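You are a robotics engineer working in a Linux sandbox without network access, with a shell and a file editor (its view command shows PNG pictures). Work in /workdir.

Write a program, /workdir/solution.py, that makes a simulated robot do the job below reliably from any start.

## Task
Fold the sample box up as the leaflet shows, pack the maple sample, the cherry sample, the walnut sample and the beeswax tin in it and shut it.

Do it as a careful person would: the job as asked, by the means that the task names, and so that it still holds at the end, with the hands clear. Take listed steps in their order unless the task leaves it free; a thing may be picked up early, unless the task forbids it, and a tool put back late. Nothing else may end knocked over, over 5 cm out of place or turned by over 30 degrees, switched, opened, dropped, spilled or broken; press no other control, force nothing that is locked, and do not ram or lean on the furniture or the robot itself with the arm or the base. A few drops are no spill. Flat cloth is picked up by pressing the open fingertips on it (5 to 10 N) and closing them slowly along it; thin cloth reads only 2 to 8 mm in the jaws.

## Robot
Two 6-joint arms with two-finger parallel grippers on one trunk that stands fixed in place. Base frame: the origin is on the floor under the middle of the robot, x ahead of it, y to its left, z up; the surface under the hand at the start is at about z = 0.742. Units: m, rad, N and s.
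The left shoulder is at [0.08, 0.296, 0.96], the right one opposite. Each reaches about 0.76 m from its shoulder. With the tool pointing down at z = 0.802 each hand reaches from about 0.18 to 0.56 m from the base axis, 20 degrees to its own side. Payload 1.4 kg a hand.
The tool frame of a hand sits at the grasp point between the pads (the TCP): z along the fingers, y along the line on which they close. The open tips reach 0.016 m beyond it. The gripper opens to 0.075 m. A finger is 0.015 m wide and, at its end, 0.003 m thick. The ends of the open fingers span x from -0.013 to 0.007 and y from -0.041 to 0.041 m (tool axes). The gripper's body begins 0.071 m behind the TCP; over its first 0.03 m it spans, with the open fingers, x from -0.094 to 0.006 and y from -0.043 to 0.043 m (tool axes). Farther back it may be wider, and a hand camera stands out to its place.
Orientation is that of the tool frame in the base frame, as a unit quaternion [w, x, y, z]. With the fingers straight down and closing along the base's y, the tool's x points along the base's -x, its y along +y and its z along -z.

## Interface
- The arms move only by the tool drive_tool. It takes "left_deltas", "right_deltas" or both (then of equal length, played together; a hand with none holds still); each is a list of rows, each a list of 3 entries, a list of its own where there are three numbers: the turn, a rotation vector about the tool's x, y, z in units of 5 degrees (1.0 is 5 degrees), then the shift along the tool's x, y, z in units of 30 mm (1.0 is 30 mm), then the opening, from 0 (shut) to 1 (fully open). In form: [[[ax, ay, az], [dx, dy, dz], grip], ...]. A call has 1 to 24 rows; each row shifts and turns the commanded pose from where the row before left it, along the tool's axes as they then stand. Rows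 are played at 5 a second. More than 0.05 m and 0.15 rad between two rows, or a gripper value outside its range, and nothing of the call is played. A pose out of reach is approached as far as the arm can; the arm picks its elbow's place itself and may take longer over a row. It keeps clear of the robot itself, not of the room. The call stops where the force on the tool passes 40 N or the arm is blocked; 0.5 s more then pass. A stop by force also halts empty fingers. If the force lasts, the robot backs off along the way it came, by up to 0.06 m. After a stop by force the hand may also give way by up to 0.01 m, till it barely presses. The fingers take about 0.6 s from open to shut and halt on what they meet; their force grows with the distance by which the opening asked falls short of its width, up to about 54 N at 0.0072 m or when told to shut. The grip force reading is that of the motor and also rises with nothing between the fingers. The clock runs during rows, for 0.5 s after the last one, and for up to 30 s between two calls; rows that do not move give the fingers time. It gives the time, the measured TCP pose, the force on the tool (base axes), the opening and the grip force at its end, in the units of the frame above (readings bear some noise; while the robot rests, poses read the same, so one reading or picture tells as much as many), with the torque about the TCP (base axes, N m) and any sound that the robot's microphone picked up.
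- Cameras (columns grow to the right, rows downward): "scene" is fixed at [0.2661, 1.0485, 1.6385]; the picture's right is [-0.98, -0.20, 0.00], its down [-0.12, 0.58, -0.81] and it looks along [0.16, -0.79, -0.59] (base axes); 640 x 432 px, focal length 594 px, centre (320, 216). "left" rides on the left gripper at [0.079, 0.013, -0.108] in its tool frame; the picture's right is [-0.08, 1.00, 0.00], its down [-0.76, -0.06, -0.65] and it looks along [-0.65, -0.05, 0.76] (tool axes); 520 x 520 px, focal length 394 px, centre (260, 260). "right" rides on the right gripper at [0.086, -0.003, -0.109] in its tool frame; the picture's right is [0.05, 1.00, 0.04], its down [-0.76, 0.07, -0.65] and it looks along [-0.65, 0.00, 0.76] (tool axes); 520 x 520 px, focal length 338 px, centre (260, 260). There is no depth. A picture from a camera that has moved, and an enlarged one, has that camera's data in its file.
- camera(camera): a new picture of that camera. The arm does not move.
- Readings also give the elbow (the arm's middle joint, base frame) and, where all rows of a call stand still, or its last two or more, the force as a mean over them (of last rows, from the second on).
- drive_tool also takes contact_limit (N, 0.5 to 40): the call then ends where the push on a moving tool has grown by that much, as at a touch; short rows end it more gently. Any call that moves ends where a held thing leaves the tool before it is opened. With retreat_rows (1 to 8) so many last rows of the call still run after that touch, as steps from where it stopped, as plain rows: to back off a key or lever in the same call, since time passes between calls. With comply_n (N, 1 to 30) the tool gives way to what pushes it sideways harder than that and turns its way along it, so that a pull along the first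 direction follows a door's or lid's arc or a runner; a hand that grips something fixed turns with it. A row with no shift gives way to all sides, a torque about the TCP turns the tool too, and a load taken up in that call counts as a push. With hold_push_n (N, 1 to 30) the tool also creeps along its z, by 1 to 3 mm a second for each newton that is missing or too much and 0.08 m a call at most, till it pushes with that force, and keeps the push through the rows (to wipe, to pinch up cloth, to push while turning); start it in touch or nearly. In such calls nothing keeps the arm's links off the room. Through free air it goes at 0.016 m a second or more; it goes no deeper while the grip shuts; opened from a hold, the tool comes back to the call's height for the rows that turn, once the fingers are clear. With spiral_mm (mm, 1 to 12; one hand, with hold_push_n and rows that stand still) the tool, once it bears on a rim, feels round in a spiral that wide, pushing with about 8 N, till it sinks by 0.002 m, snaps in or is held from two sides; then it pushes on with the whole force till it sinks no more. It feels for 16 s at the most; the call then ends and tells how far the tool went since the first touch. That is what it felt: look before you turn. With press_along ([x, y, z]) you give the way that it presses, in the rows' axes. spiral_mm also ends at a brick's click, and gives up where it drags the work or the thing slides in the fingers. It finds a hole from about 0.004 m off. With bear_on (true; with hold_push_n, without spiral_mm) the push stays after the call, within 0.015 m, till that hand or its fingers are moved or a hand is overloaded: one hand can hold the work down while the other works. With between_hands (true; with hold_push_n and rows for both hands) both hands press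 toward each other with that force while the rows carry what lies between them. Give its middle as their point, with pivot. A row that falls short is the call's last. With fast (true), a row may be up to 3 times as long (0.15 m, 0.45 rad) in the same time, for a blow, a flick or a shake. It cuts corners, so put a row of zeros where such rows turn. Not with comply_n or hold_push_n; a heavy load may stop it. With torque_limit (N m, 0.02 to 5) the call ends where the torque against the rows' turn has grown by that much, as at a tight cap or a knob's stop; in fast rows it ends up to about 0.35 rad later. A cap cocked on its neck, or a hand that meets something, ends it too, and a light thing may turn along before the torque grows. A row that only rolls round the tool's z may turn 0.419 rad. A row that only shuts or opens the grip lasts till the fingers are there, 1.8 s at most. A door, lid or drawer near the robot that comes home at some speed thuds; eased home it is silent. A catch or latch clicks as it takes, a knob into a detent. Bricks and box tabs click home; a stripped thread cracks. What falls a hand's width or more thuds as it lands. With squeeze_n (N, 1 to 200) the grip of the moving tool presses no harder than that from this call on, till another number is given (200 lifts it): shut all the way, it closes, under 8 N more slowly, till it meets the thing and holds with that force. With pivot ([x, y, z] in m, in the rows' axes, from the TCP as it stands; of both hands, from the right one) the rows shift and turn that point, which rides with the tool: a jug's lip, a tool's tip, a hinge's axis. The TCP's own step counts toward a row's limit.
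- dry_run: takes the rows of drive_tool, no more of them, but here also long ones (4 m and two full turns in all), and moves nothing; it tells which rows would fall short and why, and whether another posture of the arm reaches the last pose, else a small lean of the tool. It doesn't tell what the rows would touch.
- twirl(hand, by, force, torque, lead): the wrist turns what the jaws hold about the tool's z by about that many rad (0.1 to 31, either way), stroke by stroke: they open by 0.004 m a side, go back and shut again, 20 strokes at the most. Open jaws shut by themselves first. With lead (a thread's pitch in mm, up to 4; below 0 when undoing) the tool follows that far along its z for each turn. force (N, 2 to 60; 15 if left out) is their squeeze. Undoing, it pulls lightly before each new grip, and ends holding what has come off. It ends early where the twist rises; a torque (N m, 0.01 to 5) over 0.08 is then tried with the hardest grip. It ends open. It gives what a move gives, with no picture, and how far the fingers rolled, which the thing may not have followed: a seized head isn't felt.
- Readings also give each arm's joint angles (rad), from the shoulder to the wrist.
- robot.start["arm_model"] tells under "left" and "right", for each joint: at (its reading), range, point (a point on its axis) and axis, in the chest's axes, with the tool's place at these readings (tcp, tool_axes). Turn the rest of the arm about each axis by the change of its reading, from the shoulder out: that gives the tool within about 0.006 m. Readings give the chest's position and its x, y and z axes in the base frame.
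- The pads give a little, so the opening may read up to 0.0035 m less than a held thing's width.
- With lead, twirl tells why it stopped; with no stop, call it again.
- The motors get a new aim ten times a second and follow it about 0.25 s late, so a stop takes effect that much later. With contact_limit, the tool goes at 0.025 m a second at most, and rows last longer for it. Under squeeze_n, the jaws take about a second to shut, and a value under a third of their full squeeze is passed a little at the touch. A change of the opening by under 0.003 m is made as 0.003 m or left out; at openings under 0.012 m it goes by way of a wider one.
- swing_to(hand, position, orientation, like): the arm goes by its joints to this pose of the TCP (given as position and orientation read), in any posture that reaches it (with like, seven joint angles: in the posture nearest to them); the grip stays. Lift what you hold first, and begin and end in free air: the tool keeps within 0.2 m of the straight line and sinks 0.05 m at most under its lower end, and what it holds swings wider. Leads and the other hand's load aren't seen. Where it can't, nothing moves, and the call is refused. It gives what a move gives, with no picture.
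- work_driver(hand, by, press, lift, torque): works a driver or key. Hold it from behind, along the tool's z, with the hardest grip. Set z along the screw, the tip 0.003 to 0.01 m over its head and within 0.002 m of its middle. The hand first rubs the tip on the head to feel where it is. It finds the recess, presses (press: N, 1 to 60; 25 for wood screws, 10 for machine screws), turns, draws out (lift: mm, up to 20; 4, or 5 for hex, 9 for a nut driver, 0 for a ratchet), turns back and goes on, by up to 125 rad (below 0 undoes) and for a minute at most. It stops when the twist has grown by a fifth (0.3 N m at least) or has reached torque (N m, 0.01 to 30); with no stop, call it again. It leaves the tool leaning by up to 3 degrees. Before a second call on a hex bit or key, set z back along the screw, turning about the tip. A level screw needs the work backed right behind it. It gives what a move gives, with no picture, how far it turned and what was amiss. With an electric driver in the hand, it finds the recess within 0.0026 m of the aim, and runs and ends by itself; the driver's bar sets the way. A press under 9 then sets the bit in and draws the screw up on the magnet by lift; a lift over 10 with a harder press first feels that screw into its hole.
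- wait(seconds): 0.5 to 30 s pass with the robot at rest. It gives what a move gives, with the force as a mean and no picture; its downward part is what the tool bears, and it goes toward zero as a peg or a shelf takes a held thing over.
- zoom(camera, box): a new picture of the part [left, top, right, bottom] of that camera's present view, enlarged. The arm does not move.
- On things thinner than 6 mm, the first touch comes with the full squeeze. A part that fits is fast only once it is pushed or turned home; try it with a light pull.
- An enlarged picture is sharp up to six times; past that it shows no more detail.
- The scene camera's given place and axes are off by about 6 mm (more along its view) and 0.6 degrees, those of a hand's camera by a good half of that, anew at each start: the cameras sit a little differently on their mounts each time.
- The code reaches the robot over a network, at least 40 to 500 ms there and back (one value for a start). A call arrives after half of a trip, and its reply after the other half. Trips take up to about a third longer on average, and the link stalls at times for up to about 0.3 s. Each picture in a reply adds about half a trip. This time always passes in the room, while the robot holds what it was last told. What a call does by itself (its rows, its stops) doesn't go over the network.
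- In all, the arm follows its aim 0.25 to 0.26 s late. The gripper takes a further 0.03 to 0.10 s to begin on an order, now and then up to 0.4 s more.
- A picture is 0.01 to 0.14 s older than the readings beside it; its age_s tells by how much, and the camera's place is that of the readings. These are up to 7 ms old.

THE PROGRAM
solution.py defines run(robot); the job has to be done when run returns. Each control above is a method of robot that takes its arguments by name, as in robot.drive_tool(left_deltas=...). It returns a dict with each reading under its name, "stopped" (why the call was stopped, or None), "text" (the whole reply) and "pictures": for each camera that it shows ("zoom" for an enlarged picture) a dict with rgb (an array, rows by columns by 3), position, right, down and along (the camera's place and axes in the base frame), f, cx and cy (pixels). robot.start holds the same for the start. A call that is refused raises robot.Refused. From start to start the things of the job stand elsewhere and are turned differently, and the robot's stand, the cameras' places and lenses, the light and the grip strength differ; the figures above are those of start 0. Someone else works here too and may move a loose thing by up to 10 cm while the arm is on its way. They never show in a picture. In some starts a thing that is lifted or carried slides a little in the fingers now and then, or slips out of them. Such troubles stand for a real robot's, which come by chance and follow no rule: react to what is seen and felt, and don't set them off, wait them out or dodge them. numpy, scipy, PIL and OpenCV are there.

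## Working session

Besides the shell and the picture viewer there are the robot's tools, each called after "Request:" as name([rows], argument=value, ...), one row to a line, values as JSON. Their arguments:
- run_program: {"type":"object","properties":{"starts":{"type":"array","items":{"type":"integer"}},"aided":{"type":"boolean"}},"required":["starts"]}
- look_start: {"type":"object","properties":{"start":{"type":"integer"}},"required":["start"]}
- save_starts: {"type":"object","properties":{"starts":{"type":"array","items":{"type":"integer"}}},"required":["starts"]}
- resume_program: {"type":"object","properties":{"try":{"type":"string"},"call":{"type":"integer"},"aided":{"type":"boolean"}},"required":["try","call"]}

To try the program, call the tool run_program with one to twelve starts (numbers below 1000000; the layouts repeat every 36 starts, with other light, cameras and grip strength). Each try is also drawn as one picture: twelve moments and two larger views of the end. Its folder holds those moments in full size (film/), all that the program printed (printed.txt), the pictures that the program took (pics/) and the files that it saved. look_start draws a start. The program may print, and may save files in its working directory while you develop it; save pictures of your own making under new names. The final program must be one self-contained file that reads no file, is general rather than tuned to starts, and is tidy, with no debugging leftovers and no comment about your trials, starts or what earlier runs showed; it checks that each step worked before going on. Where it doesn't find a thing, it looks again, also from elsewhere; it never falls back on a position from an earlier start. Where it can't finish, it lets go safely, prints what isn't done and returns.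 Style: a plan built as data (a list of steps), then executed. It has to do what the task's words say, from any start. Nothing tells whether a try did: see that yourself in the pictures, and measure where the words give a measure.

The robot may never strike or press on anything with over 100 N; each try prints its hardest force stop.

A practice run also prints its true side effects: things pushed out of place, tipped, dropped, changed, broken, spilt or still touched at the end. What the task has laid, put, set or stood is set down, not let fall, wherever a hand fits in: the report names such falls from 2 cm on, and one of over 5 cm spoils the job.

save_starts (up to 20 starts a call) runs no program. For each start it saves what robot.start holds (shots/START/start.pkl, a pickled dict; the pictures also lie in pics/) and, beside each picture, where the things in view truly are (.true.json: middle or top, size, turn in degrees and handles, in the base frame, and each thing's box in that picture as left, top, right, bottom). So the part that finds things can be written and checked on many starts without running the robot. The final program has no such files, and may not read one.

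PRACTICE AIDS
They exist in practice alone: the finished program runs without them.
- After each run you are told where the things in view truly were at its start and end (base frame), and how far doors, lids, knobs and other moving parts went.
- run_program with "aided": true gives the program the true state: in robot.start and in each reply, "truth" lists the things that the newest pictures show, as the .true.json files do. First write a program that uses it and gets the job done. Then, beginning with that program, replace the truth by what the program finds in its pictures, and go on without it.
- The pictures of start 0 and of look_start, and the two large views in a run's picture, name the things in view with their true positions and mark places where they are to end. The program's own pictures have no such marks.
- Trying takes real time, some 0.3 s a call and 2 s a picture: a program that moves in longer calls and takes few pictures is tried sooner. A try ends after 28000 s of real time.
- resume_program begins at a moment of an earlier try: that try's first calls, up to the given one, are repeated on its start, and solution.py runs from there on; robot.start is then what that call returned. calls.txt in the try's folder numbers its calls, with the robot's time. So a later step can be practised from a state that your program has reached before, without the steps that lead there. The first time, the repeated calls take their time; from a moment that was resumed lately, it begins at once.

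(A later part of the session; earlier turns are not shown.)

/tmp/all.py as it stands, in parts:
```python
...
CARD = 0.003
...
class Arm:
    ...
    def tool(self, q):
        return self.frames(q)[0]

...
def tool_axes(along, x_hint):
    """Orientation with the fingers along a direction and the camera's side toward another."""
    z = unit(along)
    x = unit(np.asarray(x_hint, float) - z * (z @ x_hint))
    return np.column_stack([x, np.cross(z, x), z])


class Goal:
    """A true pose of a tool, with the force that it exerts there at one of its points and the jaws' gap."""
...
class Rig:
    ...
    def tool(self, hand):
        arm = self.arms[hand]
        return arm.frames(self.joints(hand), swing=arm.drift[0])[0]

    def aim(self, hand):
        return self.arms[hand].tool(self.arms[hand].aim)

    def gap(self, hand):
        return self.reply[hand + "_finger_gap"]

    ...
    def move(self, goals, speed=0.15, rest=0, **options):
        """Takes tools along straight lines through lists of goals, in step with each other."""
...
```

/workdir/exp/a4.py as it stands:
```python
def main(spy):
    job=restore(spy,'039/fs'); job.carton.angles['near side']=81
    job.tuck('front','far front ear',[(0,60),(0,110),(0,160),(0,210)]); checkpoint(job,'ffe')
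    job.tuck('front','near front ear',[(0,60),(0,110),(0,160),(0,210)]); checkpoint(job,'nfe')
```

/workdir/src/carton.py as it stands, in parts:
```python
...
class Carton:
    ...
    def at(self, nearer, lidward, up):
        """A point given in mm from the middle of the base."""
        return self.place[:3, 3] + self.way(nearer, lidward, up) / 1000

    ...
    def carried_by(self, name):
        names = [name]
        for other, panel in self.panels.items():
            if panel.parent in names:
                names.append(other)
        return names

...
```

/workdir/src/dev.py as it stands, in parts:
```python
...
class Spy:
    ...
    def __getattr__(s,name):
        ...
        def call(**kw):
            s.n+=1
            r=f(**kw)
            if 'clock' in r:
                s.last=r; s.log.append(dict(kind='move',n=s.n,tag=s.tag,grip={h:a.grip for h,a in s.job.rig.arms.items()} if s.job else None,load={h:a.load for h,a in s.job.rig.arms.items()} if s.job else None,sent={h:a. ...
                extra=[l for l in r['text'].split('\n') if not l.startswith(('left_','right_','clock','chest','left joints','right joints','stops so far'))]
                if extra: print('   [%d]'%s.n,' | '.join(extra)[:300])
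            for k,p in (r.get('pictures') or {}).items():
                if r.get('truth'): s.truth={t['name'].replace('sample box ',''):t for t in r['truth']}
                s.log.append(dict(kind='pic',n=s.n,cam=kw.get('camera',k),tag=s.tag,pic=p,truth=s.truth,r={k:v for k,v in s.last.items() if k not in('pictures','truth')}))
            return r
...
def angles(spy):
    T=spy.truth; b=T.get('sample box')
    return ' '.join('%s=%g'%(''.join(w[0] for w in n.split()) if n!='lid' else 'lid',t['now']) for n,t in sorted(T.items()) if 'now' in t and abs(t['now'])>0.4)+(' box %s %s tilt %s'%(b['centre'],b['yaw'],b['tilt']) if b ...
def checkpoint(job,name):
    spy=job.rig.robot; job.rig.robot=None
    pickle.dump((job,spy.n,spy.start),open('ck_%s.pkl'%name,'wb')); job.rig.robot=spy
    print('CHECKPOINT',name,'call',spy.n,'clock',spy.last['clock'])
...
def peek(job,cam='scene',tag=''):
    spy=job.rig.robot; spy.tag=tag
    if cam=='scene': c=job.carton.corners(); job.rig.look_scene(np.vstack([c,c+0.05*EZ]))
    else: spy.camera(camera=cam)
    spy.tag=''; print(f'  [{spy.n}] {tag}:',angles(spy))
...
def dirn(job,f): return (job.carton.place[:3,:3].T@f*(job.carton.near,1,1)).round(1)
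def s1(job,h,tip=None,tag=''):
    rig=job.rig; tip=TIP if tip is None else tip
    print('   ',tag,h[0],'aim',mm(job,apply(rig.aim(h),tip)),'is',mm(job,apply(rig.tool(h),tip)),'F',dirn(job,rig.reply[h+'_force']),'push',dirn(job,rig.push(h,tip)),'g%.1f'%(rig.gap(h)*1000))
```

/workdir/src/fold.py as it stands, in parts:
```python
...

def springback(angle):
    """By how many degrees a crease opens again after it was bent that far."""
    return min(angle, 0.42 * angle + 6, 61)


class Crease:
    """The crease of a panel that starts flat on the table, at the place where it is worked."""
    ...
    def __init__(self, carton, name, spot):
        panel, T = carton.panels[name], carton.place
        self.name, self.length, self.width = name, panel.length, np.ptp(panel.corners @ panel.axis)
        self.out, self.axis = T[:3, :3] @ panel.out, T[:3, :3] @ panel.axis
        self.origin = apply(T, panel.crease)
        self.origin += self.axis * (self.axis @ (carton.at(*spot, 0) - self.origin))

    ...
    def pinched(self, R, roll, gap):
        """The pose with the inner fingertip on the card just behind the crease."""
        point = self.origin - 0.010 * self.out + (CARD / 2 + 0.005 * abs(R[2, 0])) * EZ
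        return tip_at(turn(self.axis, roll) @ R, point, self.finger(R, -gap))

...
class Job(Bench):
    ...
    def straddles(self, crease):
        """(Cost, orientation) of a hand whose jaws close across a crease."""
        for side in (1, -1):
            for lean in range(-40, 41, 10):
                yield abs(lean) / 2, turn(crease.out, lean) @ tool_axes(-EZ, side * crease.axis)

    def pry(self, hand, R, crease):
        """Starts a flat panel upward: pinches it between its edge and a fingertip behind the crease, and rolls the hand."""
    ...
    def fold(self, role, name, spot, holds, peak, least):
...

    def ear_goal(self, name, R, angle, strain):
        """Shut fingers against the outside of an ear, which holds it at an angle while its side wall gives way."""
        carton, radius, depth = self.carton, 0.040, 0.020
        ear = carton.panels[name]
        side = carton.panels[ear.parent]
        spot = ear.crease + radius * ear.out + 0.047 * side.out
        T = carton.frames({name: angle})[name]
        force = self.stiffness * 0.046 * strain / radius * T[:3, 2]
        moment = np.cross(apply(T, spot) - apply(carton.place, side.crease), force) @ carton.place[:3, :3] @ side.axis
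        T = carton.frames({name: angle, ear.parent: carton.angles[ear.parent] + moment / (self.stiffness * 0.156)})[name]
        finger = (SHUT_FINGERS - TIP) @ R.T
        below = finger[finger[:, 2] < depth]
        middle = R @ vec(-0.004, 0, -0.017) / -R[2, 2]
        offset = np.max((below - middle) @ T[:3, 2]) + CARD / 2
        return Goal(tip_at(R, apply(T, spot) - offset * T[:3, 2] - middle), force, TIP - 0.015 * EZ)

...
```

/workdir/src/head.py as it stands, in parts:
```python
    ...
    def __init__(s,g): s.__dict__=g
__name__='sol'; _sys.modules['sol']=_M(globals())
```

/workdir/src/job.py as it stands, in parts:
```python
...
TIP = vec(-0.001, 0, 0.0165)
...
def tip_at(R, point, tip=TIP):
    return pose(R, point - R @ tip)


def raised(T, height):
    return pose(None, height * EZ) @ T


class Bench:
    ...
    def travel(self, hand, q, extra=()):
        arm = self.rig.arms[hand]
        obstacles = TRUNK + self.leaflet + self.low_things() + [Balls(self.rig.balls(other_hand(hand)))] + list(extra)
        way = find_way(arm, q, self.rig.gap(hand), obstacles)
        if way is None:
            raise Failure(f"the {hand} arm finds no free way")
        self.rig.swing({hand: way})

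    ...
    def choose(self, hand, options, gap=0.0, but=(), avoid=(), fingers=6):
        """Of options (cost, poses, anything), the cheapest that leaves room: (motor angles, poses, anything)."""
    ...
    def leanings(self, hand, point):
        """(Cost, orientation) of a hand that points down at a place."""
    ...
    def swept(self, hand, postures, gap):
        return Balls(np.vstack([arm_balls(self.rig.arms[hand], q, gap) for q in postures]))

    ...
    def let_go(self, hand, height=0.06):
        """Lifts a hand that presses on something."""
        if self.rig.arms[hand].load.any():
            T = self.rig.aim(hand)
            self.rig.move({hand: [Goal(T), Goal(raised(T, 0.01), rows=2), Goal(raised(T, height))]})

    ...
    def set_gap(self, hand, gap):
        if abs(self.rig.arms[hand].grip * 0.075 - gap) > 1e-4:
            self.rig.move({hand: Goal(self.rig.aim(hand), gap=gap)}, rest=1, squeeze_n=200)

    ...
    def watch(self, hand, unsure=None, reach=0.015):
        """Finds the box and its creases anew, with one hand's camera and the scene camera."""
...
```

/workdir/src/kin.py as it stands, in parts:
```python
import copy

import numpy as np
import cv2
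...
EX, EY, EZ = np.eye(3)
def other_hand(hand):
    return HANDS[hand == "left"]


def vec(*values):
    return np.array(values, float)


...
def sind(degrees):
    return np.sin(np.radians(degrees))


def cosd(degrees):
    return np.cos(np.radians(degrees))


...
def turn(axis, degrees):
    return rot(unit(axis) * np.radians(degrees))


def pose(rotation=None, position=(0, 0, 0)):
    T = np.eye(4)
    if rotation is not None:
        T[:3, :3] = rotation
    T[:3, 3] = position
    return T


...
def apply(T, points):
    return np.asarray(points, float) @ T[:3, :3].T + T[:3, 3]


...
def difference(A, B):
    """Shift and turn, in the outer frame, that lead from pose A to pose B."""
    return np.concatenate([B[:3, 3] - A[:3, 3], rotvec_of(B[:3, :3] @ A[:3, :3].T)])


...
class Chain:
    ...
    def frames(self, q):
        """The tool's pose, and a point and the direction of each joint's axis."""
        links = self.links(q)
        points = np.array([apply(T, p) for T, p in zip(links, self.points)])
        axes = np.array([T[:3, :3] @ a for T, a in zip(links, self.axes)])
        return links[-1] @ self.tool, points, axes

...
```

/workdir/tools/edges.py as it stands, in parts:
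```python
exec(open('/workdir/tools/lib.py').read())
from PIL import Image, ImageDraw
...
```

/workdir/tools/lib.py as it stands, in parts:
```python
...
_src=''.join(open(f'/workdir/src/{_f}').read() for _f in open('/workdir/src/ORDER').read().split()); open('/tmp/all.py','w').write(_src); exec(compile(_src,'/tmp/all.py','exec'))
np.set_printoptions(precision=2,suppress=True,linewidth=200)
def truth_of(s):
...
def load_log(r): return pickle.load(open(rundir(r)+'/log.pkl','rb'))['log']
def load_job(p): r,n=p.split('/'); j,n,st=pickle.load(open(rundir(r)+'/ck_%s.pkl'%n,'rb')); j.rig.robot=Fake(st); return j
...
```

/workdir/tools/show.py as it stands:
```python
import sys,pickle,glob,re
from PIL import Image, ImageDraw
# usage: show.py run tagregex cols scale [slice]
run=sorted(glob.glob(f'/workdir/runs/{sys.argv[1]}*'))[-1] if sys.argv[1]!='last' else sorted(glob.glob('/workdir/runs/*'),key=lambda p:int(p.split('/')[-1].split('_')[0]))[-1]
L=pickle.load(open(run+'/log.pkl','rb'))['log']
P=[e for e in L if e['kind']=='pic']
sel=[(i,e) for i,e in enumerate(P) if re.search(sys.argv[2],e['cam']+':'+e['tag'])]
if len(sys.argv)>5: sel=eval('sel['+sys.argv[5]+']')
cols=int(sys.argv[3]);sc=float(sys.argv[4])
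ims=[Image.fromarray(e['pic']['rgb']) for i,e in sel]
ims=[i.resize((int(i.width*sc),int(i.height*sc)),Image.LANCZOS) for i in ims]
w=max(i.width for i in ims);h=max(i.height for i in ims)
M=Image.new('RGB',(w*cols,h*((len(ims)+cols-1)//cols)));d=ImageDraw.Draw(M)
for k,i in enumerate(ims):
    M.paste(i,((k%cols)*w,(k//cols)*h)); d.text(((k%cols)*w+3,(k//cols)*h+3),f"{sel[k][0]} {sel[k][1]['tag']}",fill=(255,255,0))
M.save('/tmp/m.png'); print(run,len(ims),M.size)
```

View /tmp/m.png

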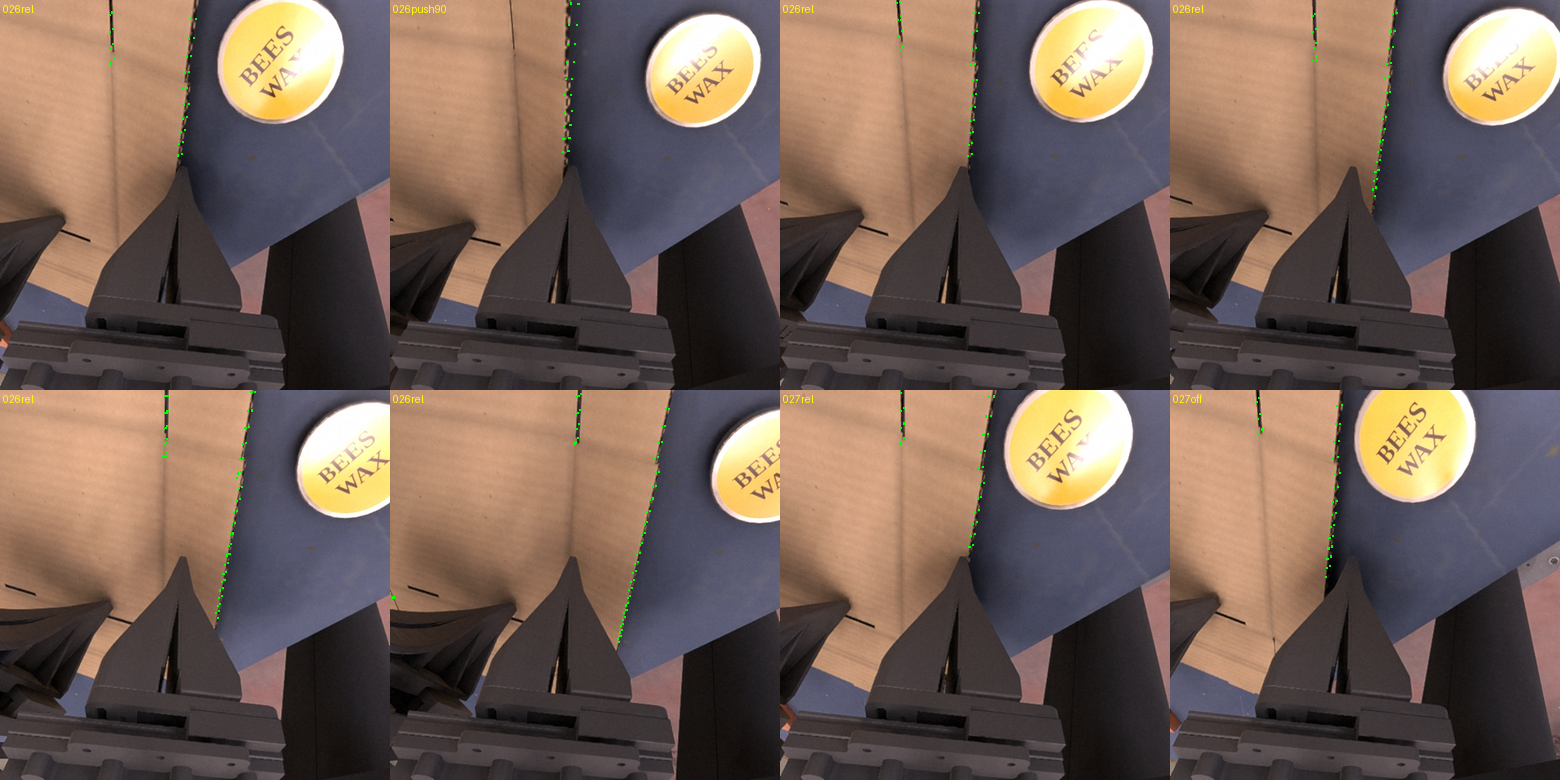

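```bash
cd /workdir
python3 - <<'E'
s=open('tools/lib.py').read()
s=s.replace("np.set_printoptions(precision=2","sys.modules['sol']=sys.modules['__main__']\nnp.set_printoptions(precision=2") if "sys.modules['sol']" not in s else s
open('tools/lib.py','w').write(s)
s=open('tools/show.py').read()
s=s.replace("L=pickle.load(","_a=sys.argv; exec(open('/workdir/tools/lib.py').read())\nL=pickle.load(")
open('tools/show.py','w').write(s)
s=open('src/dev.py').read()
s=s.replace("                s.last=r; s.log","                if r.get('truth'): s.truth={t['name'].replace('sample box ',''):t for t in r['truth']}\n                s.last=r; s.log")
open('src/dev.py','w').write(s)
s=open('src/fold.py').read()
s=s[:s.index('    def ear_goal')]+'''    def on_ear(self, name, angle, facing, lean):
        """The pose of a hand that has an ear between its jaws."""
        ear = self.carton.panels[name]
        up = self.carton.panels[ear.parent].out
        R = tool_axes(-up, facing * ear.out) @ turn(EY, lean)
        return (self.carton.frames({name: angle, ear.parent: 87})[name]
                @ tip_at(R, ear.crease + 0.037 * ear.out + 0.046 * up, vec(-0.007, 0, -0.009)))

    def tuck(self, role, name, holds, peak=152, least=75):
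        """Twists an ear inward between the jaws, so far that it stays at about a right angle."""
        hand, rig, carton = self.hand(role), self.rig, self.carton
        side, options = carton.panels[name].parent, []
        for facing, first, last in itertools.product((1, -1), range(-30, 31, 15), range(-30, 31, 15)):
            def grasp(angle, facing=facing, leans=(first, last)):
                return self.on_ear(name, angle, facing, np.interp(angle, (0, 150), leans))
            poses = [raised(grasp(0), 0.05)] + [grasp(angle) for angle in np.linspace(0, peak + 6, 5)] + [raised(grasp(85), 0.05)]
            options.append(((abs(first) + abs(last) + abs(first - last)) / 6, poses, grasp))
        self.let_go(hand)
        postures, _, grasp = self.choose(hand, options, 0.026, but=[name, side])
        self.hold(other_hand(hand), [carton.at(*spot, 1.5) for spot in holds], [self.swept(hand, postures, 0.026)])
        self.set_gap(hand, 0.03)
        self.travel(hand, postures[0])
        self.watch(hand, reach=0.006)
        for _ in range(3):
            start, rest = carton.angles[name], peak - 5 - springback(peak)
            rig.move({hand: [Goal(raised(grasp(start), 0.04)), Goal(grasp(start)), Goal(grasp(start), gap=0.005, rows=4)]}, speed=0.06)
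            rig.move({hand: [Goal(grasp(angle)) for angle in np.linspace(start, peak, 12)]}, speed=0.04, rest=1)
            s1(self, hand); print('      ', np.degrees(difference(rig.aim(hand), rig.tool(hand))[3:]), angles(rig.robot)) #D
            rig.move({hand: [Goal(grasp(angle)) for angle in np.linspace(peak, rest, 6)]
                      + [Goal(grasp(rest), gap=0.03, rows=3), Goal(raised(grasp(rest), 0.05))]}, speed=0.06, rest=1)
            carton.angles[name] = rest
            self.watch(hand, {side: (55, 100), name: (0, 130)})
            if carton.angles[name] >= least:
                return
            peak = min(peak + least + 8 - carton.angles[name], 162)
'''
open('src/fold.py','w').write(s)
s=open('src/kin.py').read()
s=s.replace('import copy\n','import copy\nimport itertools\n',1)
open('src/kin.py','w').write(s)
E
cat src/head.py
cat > /tmp/t.py <<'E'
exec(open('/workdir/tools/lib.py').read())
j=load_job('039/fs'); j.rig.reply=[e for e in load_log('039') if e['kind']=='move'][-1]['r']
class Stop(Exception): pass
def hold(hand,spots,avoid):
    options = [(cost + 2 * k, [raised(tip_at(R, spot), height) for height in (0.03, 0, 0.07)], k) for k, spot in enumerate(spots) for cost, R in j.leanings(hand, spot)]
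    print(j.choose(hand,options,avoid=avoid)[2]); raise Stop
j.hold=hold; j.let_go=lambda h:None
for xc,yc in ((.40,.07),(.39,.03)):
  j.carton.place[:2,3]=xc,yc
  for role,name,holds in (('front','far front ear',[(0,60),(0,110),(0,160),(0,210)]),('front','near front ear',[(0,60),(0,110),(0,160),(0,210)]),('lid','far back ear',[(0,-50),(60,-50)]),('lid','near back ear',[(0,-50),(-60,-50)]),('front','far back ear',[(0,210),(50,250)]),('front','near back ear',[(0,210),(50,250)])):
    print(xc,yc,role,name); t=time.time()
    try: j.tuck(role,name,holds)
    except Stop: pass
    except Failure as e: print(e)
E
python3 /tmp/t.py
```

```text
import sys as _sys
class _M:
    def __init__(s,g): s.__dict__=g
__name__='sol'; _sys.modules['sol']=_M(globals())
0.4 0.07 front far front ear
   choose left cost 4 z [  5.23  -0.   -99.86] q [ 18.  55.  60.  72.  88. -71.] min q3 60
   choose right cost 6 z [   0.    0. -100.] q [25. 44. 89. 47. 90.  0.] min q3 86
3
0.4 0.07 front near front ear
   choose left cost 0 z [ -5.23   0.   -99.86] q [ 18.   8. 135.  38.  90. 109.] min q3 110
   choose right cost 4 z [   0.    0. -100.] q [32. 49. 81. 51. 89.  0.] min q3 78
2
0.4 0.07 lid far back ear
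the right hand has no room
0.4 0.07 lid near back ear
the right hand has no room
0.4 0.07 front far back ear
the left hand has no room
0.4 0.07 front near back ear
   choose left cost 0 z [ -5.23   0.   -99.86] q [ 57.  48.  73.  61.  91. -32.] min q3 71
   choose right cost 26 z [ -8.58 -49.26 -86.6 ] q [  2.  31. 124.  20.  60.  27.] min q3 122
1
0.39 0.03 front far front ear
   choose left cost 7 z [  5.06  25.88 -96.46] q [ 18.  50.  68.  63.  74. -70.] min q3 62
   choose right cost 6 z [   0.    0. -100.] q [20. 40. 98. 43. 90.  0.] min q3 95
3
0.39 0.03 front near front ear
   choose left cost 5 z [ -5.06  25.88 -96.46] q [ 19.   8. 141.  28.  76. 111.] min q3 102
   choose right cost 4 z [   0.    0. -100.] q [27. 43. 91. 46. 89.  0.] min q3 88
2
0.39 0.03 lid far back ear
   choose right cost 22 z [  5.06 -25.88 -96.46] q [ 26.  55.  59.  62.  74. -65.] min q3 49
   choose left cost 23 z [-25.73  22.53 -93.97] q [ 30.  22. 134.   9.  85.  80.] min q3 131
1
0.39 0.03 lid near back ear
   choose right cost 13 z [ -4.53 -50.   -86.48] q [ 24.  12. 143.  10.  63. 115.] min q3 88
   choose left cost 44 z [  7.3   76.26 -64.28] q [ 14.  44. 104.  23.  40. -15.] min q3 103
0
0.39 0.03 front far back ear
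the left hand has no room
0.39 0.03 front near back ear
   choose left cost 10 z [ -5.06  25.88 -96.46] q [ 58.  42.  83.  44.  83. -31.] min q3 64
   choose right cost 19 z [-14.05 -47.98 -86.6 ] q [ -0.  24. 129.  19.  61. -13.] min q3 126
1
```

```bash
cd /workdir && ./mk a4
```

```text
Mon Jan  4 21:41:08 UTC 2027
```

Request:
resume_program(try="039_start12", call=201, aided=true)

```text
start 12: the program ran to its end; ended at 532 s after 12 calls; force stops 0; side effects: sample box left front ear is still touched; sample box left side is still touched; picture: runs/042_start12/film.png
truly, at the start (base frame, m): sample box middle [0.47, 0.077, 0.736], turned -169.0 degrees; maple sample middle [0.347, 0.424, 0.743], turned 20.0 degrees; sample box inside top [0.47, 0.075, 0.737], turned -169.0 degrees; cherry sample middle [0.718, 0.369, 0.743], turned -112.0 degrees; walnut sample middle [0.46, 0.465, 0.743], turned 63.0 degrees; beeswax tin middle [0.41, -0.308, 0.743], turned -160.0 degrees; sample box right front ear middle [0.33, 0.159, 0.736], turned to -0.0 degrees (shut 90.0, open 0.0); sample box right back ear middle [0.37, -0.051, 0.736], turned to 0.0 degrees (shut 90.0, open 0.0); sample box right side middle [0.35, 0.054, 0.736], turned to 0.0 degrees (shut 90.0, open 0.0); sample box inner wall middle [0.439, 0.238, 0.736], turned to -0.0 degrees (shut 90.0, open 0.0); sample box wall top middle [0.444, 0.21, 0.736], turned to -0.0 degrees (shut 90.0, open 0.0); sample box front wall middle [0.45, 0.182, 0.736], turned to -0.0 degrees (shut 90.0, open 0.0); sample box right lid wing middle [0.4, -0.153, 0.736], turned to 0.0 degrees (shut 90.0, open 0.0); sample box back wall middle [0.49, -0.029, 0.736], turned to -0.0 degrees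 (shut 90.0, open 0.0); sample box lid middle [0.509, -0.129, 0.736], turned to 0.0 degrees (shut 90.0, open 0.0); sample box left front ear middle [0.57, 0.205, 0.736], turned to -0.0 degrees (shut 90.0, open 0.0)
truly, at the end (base frame, m): sample box middle [0.4, 0.075, 0.736], turned -178.0 degrees; maple sample middle [0.347, 0.424, 0.743], turned 20.0 degrees; sample box inside top [0.4, 0.073, 0.737], turned -178.0 degrees; cherry sample middle [0.718, 0.369, 0.743], turned -112.0 degrees; walnut sample middle [0.46, 0.465, 0.743], turned 63.0 degrees; sample box left front ear middle [0.478, 0.134, 0.764], turned to 137.4 degrees (shut 90.0, open 0.0); sample box lid middle [0.407, -0.134, 0.736], turned to 0.4 degrees (shut 90.0, open 0.0); sample box left side middle [0.5, 0.078, 0.761], turned to 82.6 degrees (shut 90.0, open 0.0); sample box front wall middle [0.397, 0.182, 0.736], turned to 0.6 degrees (shut 90.0, open 0.0); sample box lid flap middle [0.41, -0.232, 0.736], turned to 0.1 degrees (shut 90.0, open 0.0); sample box back wall middle [0.403, -0.032, 0.736], turned to -0.6 degrees (shut 90.0, open 0.0); sample box right lid wing middle [0.295, -0.141, 0.736], turned to 0.1 degrees (shut 90.0, open 0.0); sample box left lid wing middle [0.518, -0.134, 0.736], turned to 0.1 degrees (shut 90.0, open 0.0); sample box wall top middle [0.396, 0.211, 0.736], turned to -0.1 degrees (shut 90.0, open 0.0); sample box right back ear middle [0.303, -0.035, 0.761], turned to -1.0 degrees (shut 90.0, open 0.0); sample box inner wall middle [0.395, 0.239, 0.736], turned to -0.1 degrees (shut 90.0, open 0.0)
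truly, parts that move: sample box right front ear turns from 90 (shut) to 0 (open) degrees: -0 at the start, -0 to -0 on the way, -0 at the end; sample box right back ear turns from 90 (shut) to 0 (open) degrees: 0 at the start, -1 to 0 on the way, -1 at the end; sample box right side turns from 90 (shut) to 0 (open) degrees: 0 at the start, 0 to 81.6 on the way, 81.6 at the end; sample box inner wall turns from 90 (shut) to 0 (open) degrees: -0 at the start, -0.1 to -0 on the way, -0.1 at the end; sample box wall top turns from 90 (shut) to 0 (open) degrees: -0 at the start, -0.1 to -0 on the way, -0.1 at the end; sample box front wall turns from 90 (shut) to 0 (open) degrees: -0 at the start, -0 to 0.6 on the way, 0.6 at the end; sample box right lid wing turns from 90 (shut) to 0 (open) degrees: 0 at the start, 0 to 0.1 on the way, 0.1 at the end; sample box back wall turns from 90 (shut) to 0 (open) degrees: -0 at the start, -0.6 to -0 on the way, -0.6 at the end
, 0.05))]}, speed=0.06, rest=1)
              ^^^^^^^^^^^^^^^^^^^^^^^^^^^^^^^^^^^^^^^^^^^^^^^^^^^^^^^^^^^^^^^^^^^^^^^^^^^^^^^^^^^^^^^^^^^^^^
  File "solution.py", line 533, in move
    self.play({hand: path[1:] + [path[-1]] * rest for hand, path in paths.items()}, **options)
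    ~~~~~~~~~^^^^^^^^^^^^^^^^^^^^^^^^^^^^^^^^^^^^^^^^^^^^^^^^^^^^^^^^^^^^^^^^^^^^^^^^^^^^^^^^^
  File "solution.py", line 505, in play
    raise Halt("an arm was stopped on its way")
sol.Halt: an arm was stopped on its way
................................................................................................................................................................................................................................................................................................................................................................................................................................................................................................................................................................................................................................................................................................................................................................................................................................................................................................................................................................................................................................................................................................................................................................................................................................................................................................................................................................................................................................................................................................................................................................................................................................................................................................................................................................................................................................................................................................................................................................................................................................................................................
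```

```bash
cd /workdir && ./out 40
```

```text
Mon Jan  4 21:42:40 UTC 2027
/workdir/runs/042_start12
   choose left cost 5 z [  5.2  -0.  -99.9] q [ 17.  56.  59.  72.  88. -72.] min q3 59
   choose right cost 6 z [   0.    0. -100.] q [26. 45. 87. 48. 90.  0.] min q3 84
  [209] watch  fit 256/332 moved [ 1. -3.] -0.0 err [4. 0. 0.] tilt 0
     l aim [-77.4 -40.   21.5] is [-70.8 -44.7  18.7] F [-0.1 -1.1  2.4] push [-0.7  1.9  0.9] g6.6
       [ 1.7  0.3 -6.7] bw=-0.6 fw=0.6 lfe=136.3 ls=83.6 rbe=-1 box [0.4, 0.075, 0.736] -178.0 tilt 0
   [213] stopped in row 4 (left hand): the held thing left the tool; the commanded pose is now the measured one
Traceback (most recent call last):
  File "solution.py", line 1441, in run
    try: main(spy)
         ~~~~^^^^^
  File "solution.py", line 1474, in main
    job.tuck('front','far front ear',[(0,60),(0,110),(0,160),(0,210)]); checkpoint(job,'ffe')
    ~~~~~~~~^^^^^^^^^^^^^^^^^^^^^^^^^^^^^^^^^^^^^^^^^^^^^^^^^^^^^^^^^^
  File "solution.py", line 1393, in tuck
    rig.move({hand: [Goal(grasp(angle)) for angle in np.linspace(peak, rest, 6)]
    ~~~~~~~~^^^^^^^^^^^^^^^^^^^^^^^^^^^^^^^^^^^^^^^^^^^^^^^^^^^^^^^^^^^^^^^^^^^^
  File "solution.py", line 533, in move
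    self.play({hand: path[1:] + [path[-1]] * rest for hand, path in paths.items()}, **options)
    ~~~~~~~~~^^^^^^^^^^^^^^^^^^^^^^^^^^^^^^^^^^^^^^^^^^^^^^^^^^^^^^^^^^^^^^^^^^^^^^^^^^^^^^^^^
  File "solution.py", line 505, in play
    raise Halt("an arm was stopped on its way")
sol.Halt: an arm was stopped on its way
```

```bash
cd /workdir && python3 - <<'E'
s=open('src/fold.py').read()
s=s.replace("""            rig.move({hand: [Goal(grasp(angle)) for angle in np.linspace(peak, rest, 6)]
                      + [Goal(grasp(rest), gap=0.03, rows=3), Goal(raised(grasp(rest), 0.05))]}, speed=0.06, rest=1)
""","""            rig.move({hand: [Goal(grasp(angle), gap=gap) for angle, gap in np.linspace((peak - 5, 0.013), (rest, 0.03), 6)]
                      + [Goal(raised(grasp(rest), 0.05))]}, speed=0.06, rest=1)
""").replace("peak=152, least=75","peak=160, least=75").replace("peak - 5 - springback(peak)","peak - 15 - springback(peak)").replace("carton.angles[name], 162)","carton.angles[name], 170)")
s=s.replace("""        self.name, self.length, self.width = name, panel.length, np.ptp(panel.corners @ panel.axis)
""","""        self.name, self.width = name, np.ptp(panel.corners @ panel.axis)
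        self.length = max(np.max((carton.panels[other].corners - panel.crease) @ panel.out) for other in carton.carried_by(name))
""")
s+='''
    def rolling(self, R, angles, gap):
        """The goal for the leading finger that holds the front wall, its top and the inner wall at these angles."""
        carton, depth, total = self.carton, 0.019, sum(angles)
        frames, inward = carton.frames(dict(zip(ROLLED, angles))), carton.way(0, 1, 0)
        T = frames["inner wall"]
        contact = apply(T, (0, -0.1873 + depth * (total > 100), -CARD / 2))
        if total <= 100:
            tip = contact - min(depth, contact[2] - self.table) * EZ - (0.003 + 0.18 * depth) * inward
        else:
            tip = contact - np.interp(total, (150, 210), (0.003, 0)) * inward
        levers = [np.cross(carton.place[:3, :3] @ carton.panels[name].axis, contact - apply(frames[name], carton.panels[name].crease))
                  for name in ROLLED]
        if angles[0] < 90:
            force = np.linalg.lstsq(np.vstack([levers[:2], 0.004 * np.eye(3)]), (0.21, 0.14, 0, 0, 0), rcond=None)[0]
        else:
            way = T[:3, 2] if total < 165 else sind(165) * inward + cosd(165) * EZ
            force = 0.21 / np.linalg.norm(levers[1 if angles[1] < 90 else 2]) * way
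        point = TIP + np.sign(R[:, 1] @ inward) * gap / 2 * EY
        return Goal(tip_at(R, tip + 0.005 * abs(R[2, 0]) * EZ, point), force, point, gap)

    def roll_front(self):
        hand, rig, carton = self.hand("front"), self.rig, self.carton
        crease = Crease(carton, "wall top", (0, 0))
        wide = crease.length + 0.019
        options = [(cost, [raised(crease.pinched(R, 0, wide), 0.065), crease.pinched(R, -3, wide), crease.pinched(R, 36, wide)]
                    + [self.rolling(R, angles, 0.045).pose for angles in ((45, 40, 5), (90, 60, 10), (90, 90, 80))], R)
                   for cost, R in self.straddles(crease)]
        self.let_go(hand)
        postures, _, R = self.choose(hand, options, wide, but=ROLLED)
        self.hold(other_hand(hand), [carton.at(0, v, 1.5) for v in (40, 55)], [self.swept(hand, postures, 0.045)])
        self.travel(hand, postures[0])
        self.watch(hand, reach=0.006)
        for _ in range(4):
            self.set_gap(hand, wide)
            self.pry(hand, R, Crease(carton, "wall top", (0, 0)))
            self.watch(hand, {"wall top": (0, 40)}, reach=0.006)
            if carton.angles["wall top"] > 17:
                break
        self.R = R; checkpoint(self, 'pried') #D
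        self.roll(hand, R)

    def roll(self, hand, R):
        rig, carton = self.rig, self.carton
        start = vec(*(carton.angles[name] for name in ROLLED))
        first = pose(None, carton.way(0, -0.007, 0)) @ self.rolling(R, start, 0.012).pose
        rig.move({hand: [Goal(raised(first, 0.03), gap=0.012), Goal(first)]}, speed=0.06)
        bent = start + (0, 12, 5)
        stages = [(*start, 0.012), (start[0] + 8, *bent[1:], 0.012), (45, *bent[1:], 0.03), (89, *bent[1:], 0.046), (90, 65, 10, 0.046), (90, 90, 12, 0.046),
                  (90, 90, 28, 0.044), (90, 90, 50, 0.030), (90, 90, 70, 0.02)]
        for a, b in zip(stages, stages[1:]):
            way = [self.rolling(R, values[:3], values[3]) for values in np.linspace(a, b, 5)[1:]]
            rig.move({hand: way}, speed=0.025)
            s1(self, hand, TIP + np.sign(R[:, 1] @ carton.way(0, 1, 0)) * rig.gap(hand) / 2 * EY, str(np.round(b[:3])) + str(dirn(self, way[-1].load[:3]))); peek(self, hand, 'roll') #D
        T = rig.tool(hand)
        for squeeze in (12, 20, 30):
            rig.move({hand: Goal(T, -2 * EZ, gap=0)}, rest=6, squeeze_n=squeeze)
            s1(self, hand); peek(self, hand, 'sq') #D
            if "click" in rig.reply["text"]:
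                break
        rig.move({hand: [Goal(rig.tool(hand), gap=0.035, rows=4), Goal(raised(T, 0.07))]}, speed=0.06, squeeze_n=200)
        peek(self, hand, 'done') #D
'''
s=s.replace('''def springback''','''ROLLED = ("front wall", "wall top", "inner wall")


def springback''')
open('src/fold.py','w').write(s)
E
cat >> exp/a4.py <<'E'
    job.roll_front(); checkpoint(job,'rolled')
E
./mk a4
```

```text
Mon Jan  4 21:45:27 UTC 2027
```

Request:
resume_program(try="039_start12", call=201, aided=true)

```text
start 12: the program ran to its end; ended at 715 s after 90 calls; force stops 0; side effects: sample box is still touched; picture: runs/043_start12/film.png
truly, at the start (base frame, m): sample box middle [0.47, 0.077, 0.736], turned -169.0 degrees; maple sample middle [0.347, 0.424, 0.743], turned 20.0 degrees; sample box inside top [0.47, 0.075, 0.737], turned -169.0 degrees; cherry sample middle [0.718, 0.369, 0.743], turned -112.0 degrees; walnut sample middle [0.46, 0.465, 0.743], turned 63.0 degrees; beeswax tin middle [0.41, -0.308, 0.743], turned -160.0 degrees; sample box right front ear middle [0.33, 0.159, 0.736], turned to -0.0 degrees (shut 90.0, open 0.0); sample box right back ear middle [0.37, -0.051, 0.736], turned to 0.0 degrees (shut 90.0, open 0.0); sample box right side middle [0.35, 0.054, 0.736], turned to 0.0 degrees (shut 90.0, open 0.0); sample box inner wall middle [0.439, 0.238, 0.736], turned to -0.0 degrees (shut 90.0, open 0.0); sample box wall top middle [0.444, 0.21, 0.736], turned to -0.0 degrees (shut 90.0, open 0.0); sample box front wall middle [0.45, 0.182, 0.736], turned to -0.0 degrees (shut 90.0, open 0.0); sample box right lid wing middle [0.4, -0.153, 0.736], turned to 0.0 degrees (shut 90.0, open 0.0);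 sample box back wall middle [0.49, -0.029, 0.736], turned to -0.0 degrees (shut 90.0, open 0.0); sample box lid middle [0.509, -0.129, 0.736], turned to 0.0 degrees (shut 90.0, open 0.0); sample box left front ear middle [0.57, 0.205, 0.736], turned to -0.0 degrees (shut 90.0, open 0.0)
truly, at the end (base frame, m): sample box middle [0.395, 0.074, 0.736], turned -177.0 degrees; maple sample middle [0.347, 0.424, 0.743], turned 20.0 degrees; sample box inside top [0.395, 0.072, 0.737], turned -177.0 degrees; cherry sample middle [0.718, 0.369, 0.743], turned -112.0 degrees; walnut sample middle [0.46, 0.465, 0.743], turned 63.0 degrees; sample box back wall middle [0.401, -0.033, 0.736], turned to 0.0 degrees (shut 90.0, open 0.0); sample box right front ear middle [0.316, 0.152, 0.767], turned to 81.0 degrees (shut 90.0, open 0.0); sample box right back ear middle [0.299, -0.039, 0.761], turned to -0.9 degrees (shut 90.0, open 0.0); sample box front wall middle [0.389, 0.181, 0.736], turned to -0.0 degrees (shut 90.0, open 0.0); sample box right side middle [0.293, 0.068, 0.761], turned to 77.1 degrees (shut 90.0, open 0.0); sample box left front ear middle [0.466, 0.163, 0.768], turned to 75.7 degrees (shut 90.0, open 0.0); sample box wall top middle [0.387, 0.21, 0.736], turned to 5.1 degrees (shut 90.0, open 0.0); sample box left back ear middle [0.505, -0.027, 0.76], turned to -1.3 degrees (shut 90.0, open 0.0); sample box left side middle [0.498, 0.08, 0.76], turned to 73.6 degrees (shut 90.0, open 0.0); sample box inner wall middle [0.385, 0.238, 0.739], turned to -0.0 degrees (shut 90.0, open 0.0); sample box lid middle [0.407, -0.135, 0.736], turned to -0.0 degrees (shut 90.0, open 0.0)
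truly, parts that move: sample box right front ear turns from 90 (shut) to 0 (open) degrees: -0 at the start, -1 to 154.6 on the way, 81 at the end; sample box right back ear turns from 90 (shut) to 0 (open) degrees: 0 at the start, -1 to 0 on the way, -0.9 at the end; sample box right side turns from 90 (shut) to 0 (open) degrees: 0 at the start, 0 to 86 on the way, 77.1 at the end; sample box inner wall turns from 90 (shut) to 0 (open) degrees: -0 at the start, -1.2 to 14.8 on the way, -0 at the end; sample box wall top turns from 90 (shut) to 0 (open) degrees: -0 at the start, -0 to 19 on the way, 5.1 at the end; sample box front wall turns from 90 (shut) to 0 (open) degrees: -0 at the start, -0.1 to 3.8 on the way, -0 at the end; sample box right lid wing turns from 90 (shut) to 0 (open) degrees: 0 at the start, 0 to 0.1 on the way, 0.1 at the end; sample box back wall turns from 90 (shut) to 0 (open) degrees: -0 at the start, -0.1 to 0.1 on the way, 0 at the end
.6] push [-0.   0.2 -0.3] g0.0
  [287] sq: lbe=-1.3 lfe=75.7 ls=73.6 rbe=-0.9 rfe=81 rs=77.1 wt=5.1 box [0.395, 0.074, 0.736] -177.0 tilt 0
     l aim [  5.8 -68.3  13.6] is [  7.9 -68.7  10.2] F [ 0.5 -0.6  0.7] push [-0.   0.2 -0.3] g0.0
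  [289] sq: lbe=-1.3 lfe=75.7 ls=73.6 rbe=-0.9 rfe=81 rs=77.1 wt=5.1 box [0.395, 0.074, 0.736] -177.0 tilt 0
  [291] done: lbe=-1.3 lfe=75.7 ls=73.6 rbe=-0.9 rfe=81 rs=77.1 wt=5.1 box [0.395, 0.074, 0.736] -177.0 tilt 0
CHECKPOINT rolled call 291 clock 714.2
................................................................................................................................................................................................................................................................................................................................................................................................................................................................................................................................................................................................................................................................................................................................................................................................................................................................................................................................................................................................................................................................................................................................................................................................................................................................................................................................................................................................................................................................................................................................................................................................................................................................................................................................................................................................................................................................................................................................................................................................................................................................................
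```

```bash
cd /workdir && ./out 70;  python3 tools/show.py last 'roll|sq|done' 6 0.5
```

```text
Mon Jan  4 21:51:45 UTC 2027
/workdir/runs/043_start12
   choose left cost 5 z [  5.2  -0.  -99.9] q [ 17.  56.  59.  72.  88. -72.] min q3 59
   choose right cost 6 z [   0.    0. -100.] q [26. 45. 87. 48. 90.  0.] min q3 84
  [209] watch  fit 254/333 moved [ 1. -3.] -0.0 err [5. 0. 0.] tilt 0
     l aim [-82.9 -37.6  21.2] is [-65.9 -44.5  19. ] F [ 7.3 -4.4  1.7] push [-1.4  2.6  0.7] g6.8
       [  2.4   1.3 -11. ] fw=0.5 lfe=137.6 ls=82.9 rbe=-1 box [0.395, 0.074, 0.736] -177.0 tilt 0
  [215] watch fs=74(73.6)[48/51] ffe=77(75.8)[56/70] fit 240/325 moved [-7. -2.] 1.6 err [ 2. -1.  0.] tilt 0
CHECKPOINT ffe call 215 clock 534.1
   choose left cost 0 z [ -5.2   0.  -99.9] q [ 19.   7. 137.  38.  90. 111.] min q3 112
   choose right cost 4 z [   0.    0. -100.] q [32. 49. 80. 51. 89.  0.] min q3 76
  [221] watch  fit 272/369 moved [3. 0.] 0.2 err [ 5. -1.  0.] tilt 0
     l aim [ 87.  -48.9  21. ] is [ 88.1 -49.2  19.7] F [-1.5  1.1  0.1] push [0.3 0.4 0.1] g5.3
       [ 0.8 -0.3  0.5] fw=0.5 lbe=-1.3 rbe=-1 rfe=154.6 rs=81.8 box [0.395, 0.074, 0.736] -177.0 tilt 0
  [227] watch ns=76(77.1)[64/102] nfe=82(81.0)[28/50] fit 389/521 moved [-2. -0.] -0.1 err [ 3. -1.  0.] tilt 0
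CHECKPOINT nfe call 227 clock 572.0
   choose left cost 5 z [-17.4  -0.  -98.5] q [ 10.  26. 111.  38.  92.  13.] min q3 93
   choose right cost 21 z [-38.4 -32.  -86.6] q [ 37.  35. 117.  -2.  86.  85.] min q3 115
  [233] watch  fit 214/283 moved [1. 1.] -0.0 err [4. 0. 0.] tilt 0
    down l aim [   0.  -122.5    2.4] is [   3.3 -122.8    0.4] F [-0.2  0.7 25.1] push [  0.3   0.  -23.8] g73.7
     l aim [   0.1 -196.2   -1.5] is [   3.3 -196.6   -1.3] F [-0.2  0.7 25.1] push [ -0.3  -8.6 -24.1] g73.7
    sq l aim [   0.  -187.8   -1.1] is [   3.  -189.    -1.1] F [-0.2  0.2 23.8] push [ -0.3  -7.7 -24.5] g64.5
     pry 23 [   2.7 -178.4   24.1] 0.0605 7.2
  [242] watch wt=0(1.0)[4/4] fit 186/254 moved [1. 0.] 0.1 err [5. 0. 0.] tilt 0
    down l aim [   0.  -122.5    2.4] is [   3.  -123.5    0.3] F [ 0.4  2.6 25.3] push [  0.2   0.1 -24. ] g73.5
     l aim [  -0.1 -196.2   -1.5] is [   3.  -197.3   -1.4] F [ 0.4  2.6 25.3] push [ -0.3  -8.5 -23.9] g73.5
    sq l aim [  -0.1 -186.4   -1. ] is [   2.1 -188.5   -0.8] F [ 1.7 -0.3 24.2] push [ -0.3  -7.5 -24.5] g64.0
     pry 23 [   2.5 -177.6   24.6] 0.0616 8.6
  [250] watch wt=1(2.2)[4/4] fit 184/258 moved [ 0. -0.] -0.1 err [5. 0. 0.] tilt 0
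    down l aim [   0.  -122.5    2.4] is [   3.6 -124.     0.4] F [-0.3  1.2 23.7] push [  0.3   0.2 -24.2] g73.7
     l aim [  -0.  -196.2   -1.5] is [   3.7 -197.8   -1.2] F [-0.3  1.2 23.7] push [ -0.3  -8.5 -24. ] g73.7
    sq l aim [  -0.  -186.8   -1. ] is [   2.9 -189.    -1.2] F [ 0.7  1.3 23.6] push [ -0.2  -7.6 -24.3] g63.1
     pry 23 [   3.  -178.3   23.6] 0.0568 7.7
  [258] watch wt=2(3.2)[4/4] fit 187/257 moved [ 0. -0.] 0.0 err [5. 0. 0.] tilt 0
    down l aim [   0.  -122.5    2.4] is [   1.8 -123.9    0.9] F [ 2.5  0.9 25.1] push [  0.2   0.3 -24.5] g73.9
     l aim [  -0.  -196.2   -1.5] is [   1.9 -197.7   -0.8] F [ 2.5  0.9 25.1] push [ -0.4  -8.5 -24.3] g73.9
    sq l aim [  -0.  -185.9   -1. ] is [   1.8 -188.9   -0.9] F [ 2.3 -0.9 24.2] push [ -0.2  -7.3 -24.3] g63.1
     pry 23 [   2.  -177.9   24.3] 0.0605 8.2
  [266] watch wt=3(3.8)[4/4] fit 189/261 moved [-0. -0.] -0.1 err [5. 0. 0.] tilt 0
CHECKPOINT pried call 266 clock 671.3
    [ 9. 15.  5.][-0.   3.5  1. ] l aim [   0.  -187.7   13.2] is [   0.9 -186.2   15.5] F [ 0.2 -3.7 -4.2] push [-0.3  3.4 -0.6] g12.1
  [269] roll: fw=3.8 iw=2.1 lbe=-1.3 lfe=75.7 ls=73.6 rbe=-0.9 rfe=81 rs=77.1 wt=8 box [0.395, 0.074, 0.736] -177.0 tilt 0
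    [45. 15.  5.][ 0.   3.4 -1.2] l aim [  -0.  -149.4   66.4] is [  -0.2 -132.1   66.5] F [-0.6 -0.1 -0.7] push [-0.   0.1  0.7] g30.4
  [271] roll: lbe=-1.3 lfe=75.7 ls=73.6 rbe=-0.9 rfe=81 rs=77.1 wt=5.1 box [0.395, 0.074, 0.736] -177.0 tilt 0
    [89. 15.  5.][ 0.   1.9 -6.2] l aim [ -0.  -76.5  86.5] is [  5.1 -71.2  77. ] F [-2.9  0.5 -0.2] push [-0.1  0.4 -0.6] g45.3
  [273] roll: lbe=-1.3 lfe=75.7 ls=73.6 rbe=-0.9 rfe=81 rs=77.1 wt=5.1 box [0.395, 0.074, 0.736] -177.0 tilt 0
    [90 65 10][-0.   1.5 -5.7] l aim [  0.  -50.3  63.7] is [  2.  -45.8  55.3] F [-0.2 -0.4  1.4] push [ 0.   0.1 -0.9] g45.3
  [275] roll: lbe=-1.3 lfe=75.7 ls=73.6 rbe=-0.9 rfe=81 rs=77.1 wt=5.1 box [0.395, 0.074, 0.736] -177.0 tilt 0
    [90 90 12][-0.   1.9 -7. ] l aim [  0.  -47.3  47.3] is [  7.9 -44.9  33.8] F [ 6.5 -2.9  1. ] push [-0.1  0.2  0.3] g45.3
  [277] roll: lbe=-1.3 lfe=75.7 ls=73.6 rbe=-0.9 rfe=81 rs=77.1 wt=5.1 box [0.395, 0.074, 0.736] -177.0 tilt 0
    [90 90 28][-0.   1.9 -7. ] l aim [ -0.  -47.8  39.7] is [  5.6 -44.1  27.6] F [0.7 0.2 0.9] push [-0.1  0.4 -0.3] g45.3
  [279] roll: lbe=-1.3 lfe=75.7 ls=73.6 rbe=-0.9 rfe=81 rs=77.1 wt=5.1 box [0.395, 0.074, 0.736] -177.0 tilt 0
    [90 90 50][-0.   1.9 -7. ] l aim [ -0.  -54.5  30.8] is [  7.5 -51.6  17.2] F [ 4.8 -2.5  1.5] push [-0.1  0.5  0.5] g30.6
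  [281] roll: lbe=-1.3 lfe=75.7 ls=73.6 rbe=-0.9 rfe=81 rs=77.1 wt=5.1 box [0.395, 0.074, 0.736] -177.0 tilt 0
    [90 90 70][-0.   1.9 -7. ] l aim [  0.  -63.4  25.3] is [  5.8 -58.5  13.6] F [-0.  -0.3  0.4] push [0.2 0.3 0. ] g19.6
  [283] roll: lbe=-1.3 lfe=75.7 ls=73.6 rbe=-0.9 rfe=81 rs=77.1 wt=5.1 box [0.395, 0.074, 0.736] -177.0 tilt 0
     l aim [  5.8 -68.3  13.6] is [  7.9 -68.7  10.2] F [ 1.2 -0.5  0.7] push [-0.   0.2 -0.3] g0.0
  [285] sq: lbe=-1.3 lfe=75.7 ls=73.6 rbe=-0.9 rfe=81 rs=77.1 wt=5.1 box [0.395, 0.074, 0.736] -177.0 tilt 0
     l aim [  5.8 -68.3  13.6] is [  7.9 -68.7  10.2] F [0.8 0.1 1.6] push [-0.   0.2 -0.3] g0.0
  [287] sq: lbe=-1.3 lfe=75.7 ls=73.6 rbe=-0.9 rfe=81 rs=77.1 wt=5.1 box [0.395, 0.074, 0.736] -177.0 tilt 0
     l aim [  5.8 -68.3  13.6] is [  7.9 -68.7  10.2] F [ 0.5 -0.6  0.7] push [-0.   0.2 -0.3] g0.0
  [289] sq: lbe=-1.3 lfe=75.7 ls=73.6 rbe=-0.9 rfe=81 rs=77.1 wt=5.1 box [0.395, 0.074, 0.736] -177.0 tilt 0
  [291] done: lbe=-1.3 lfe=75.7 ls=73.6 rbe=-0.9 rfe=81 rs=77.1 wt=5.1 box [0.395, 0.074, 0.736] -177.0 tilt 0
CHECKPOINT rolled call 291 clock 714.2
/workdir/runs/043_start12 12 (1560, 520)
```

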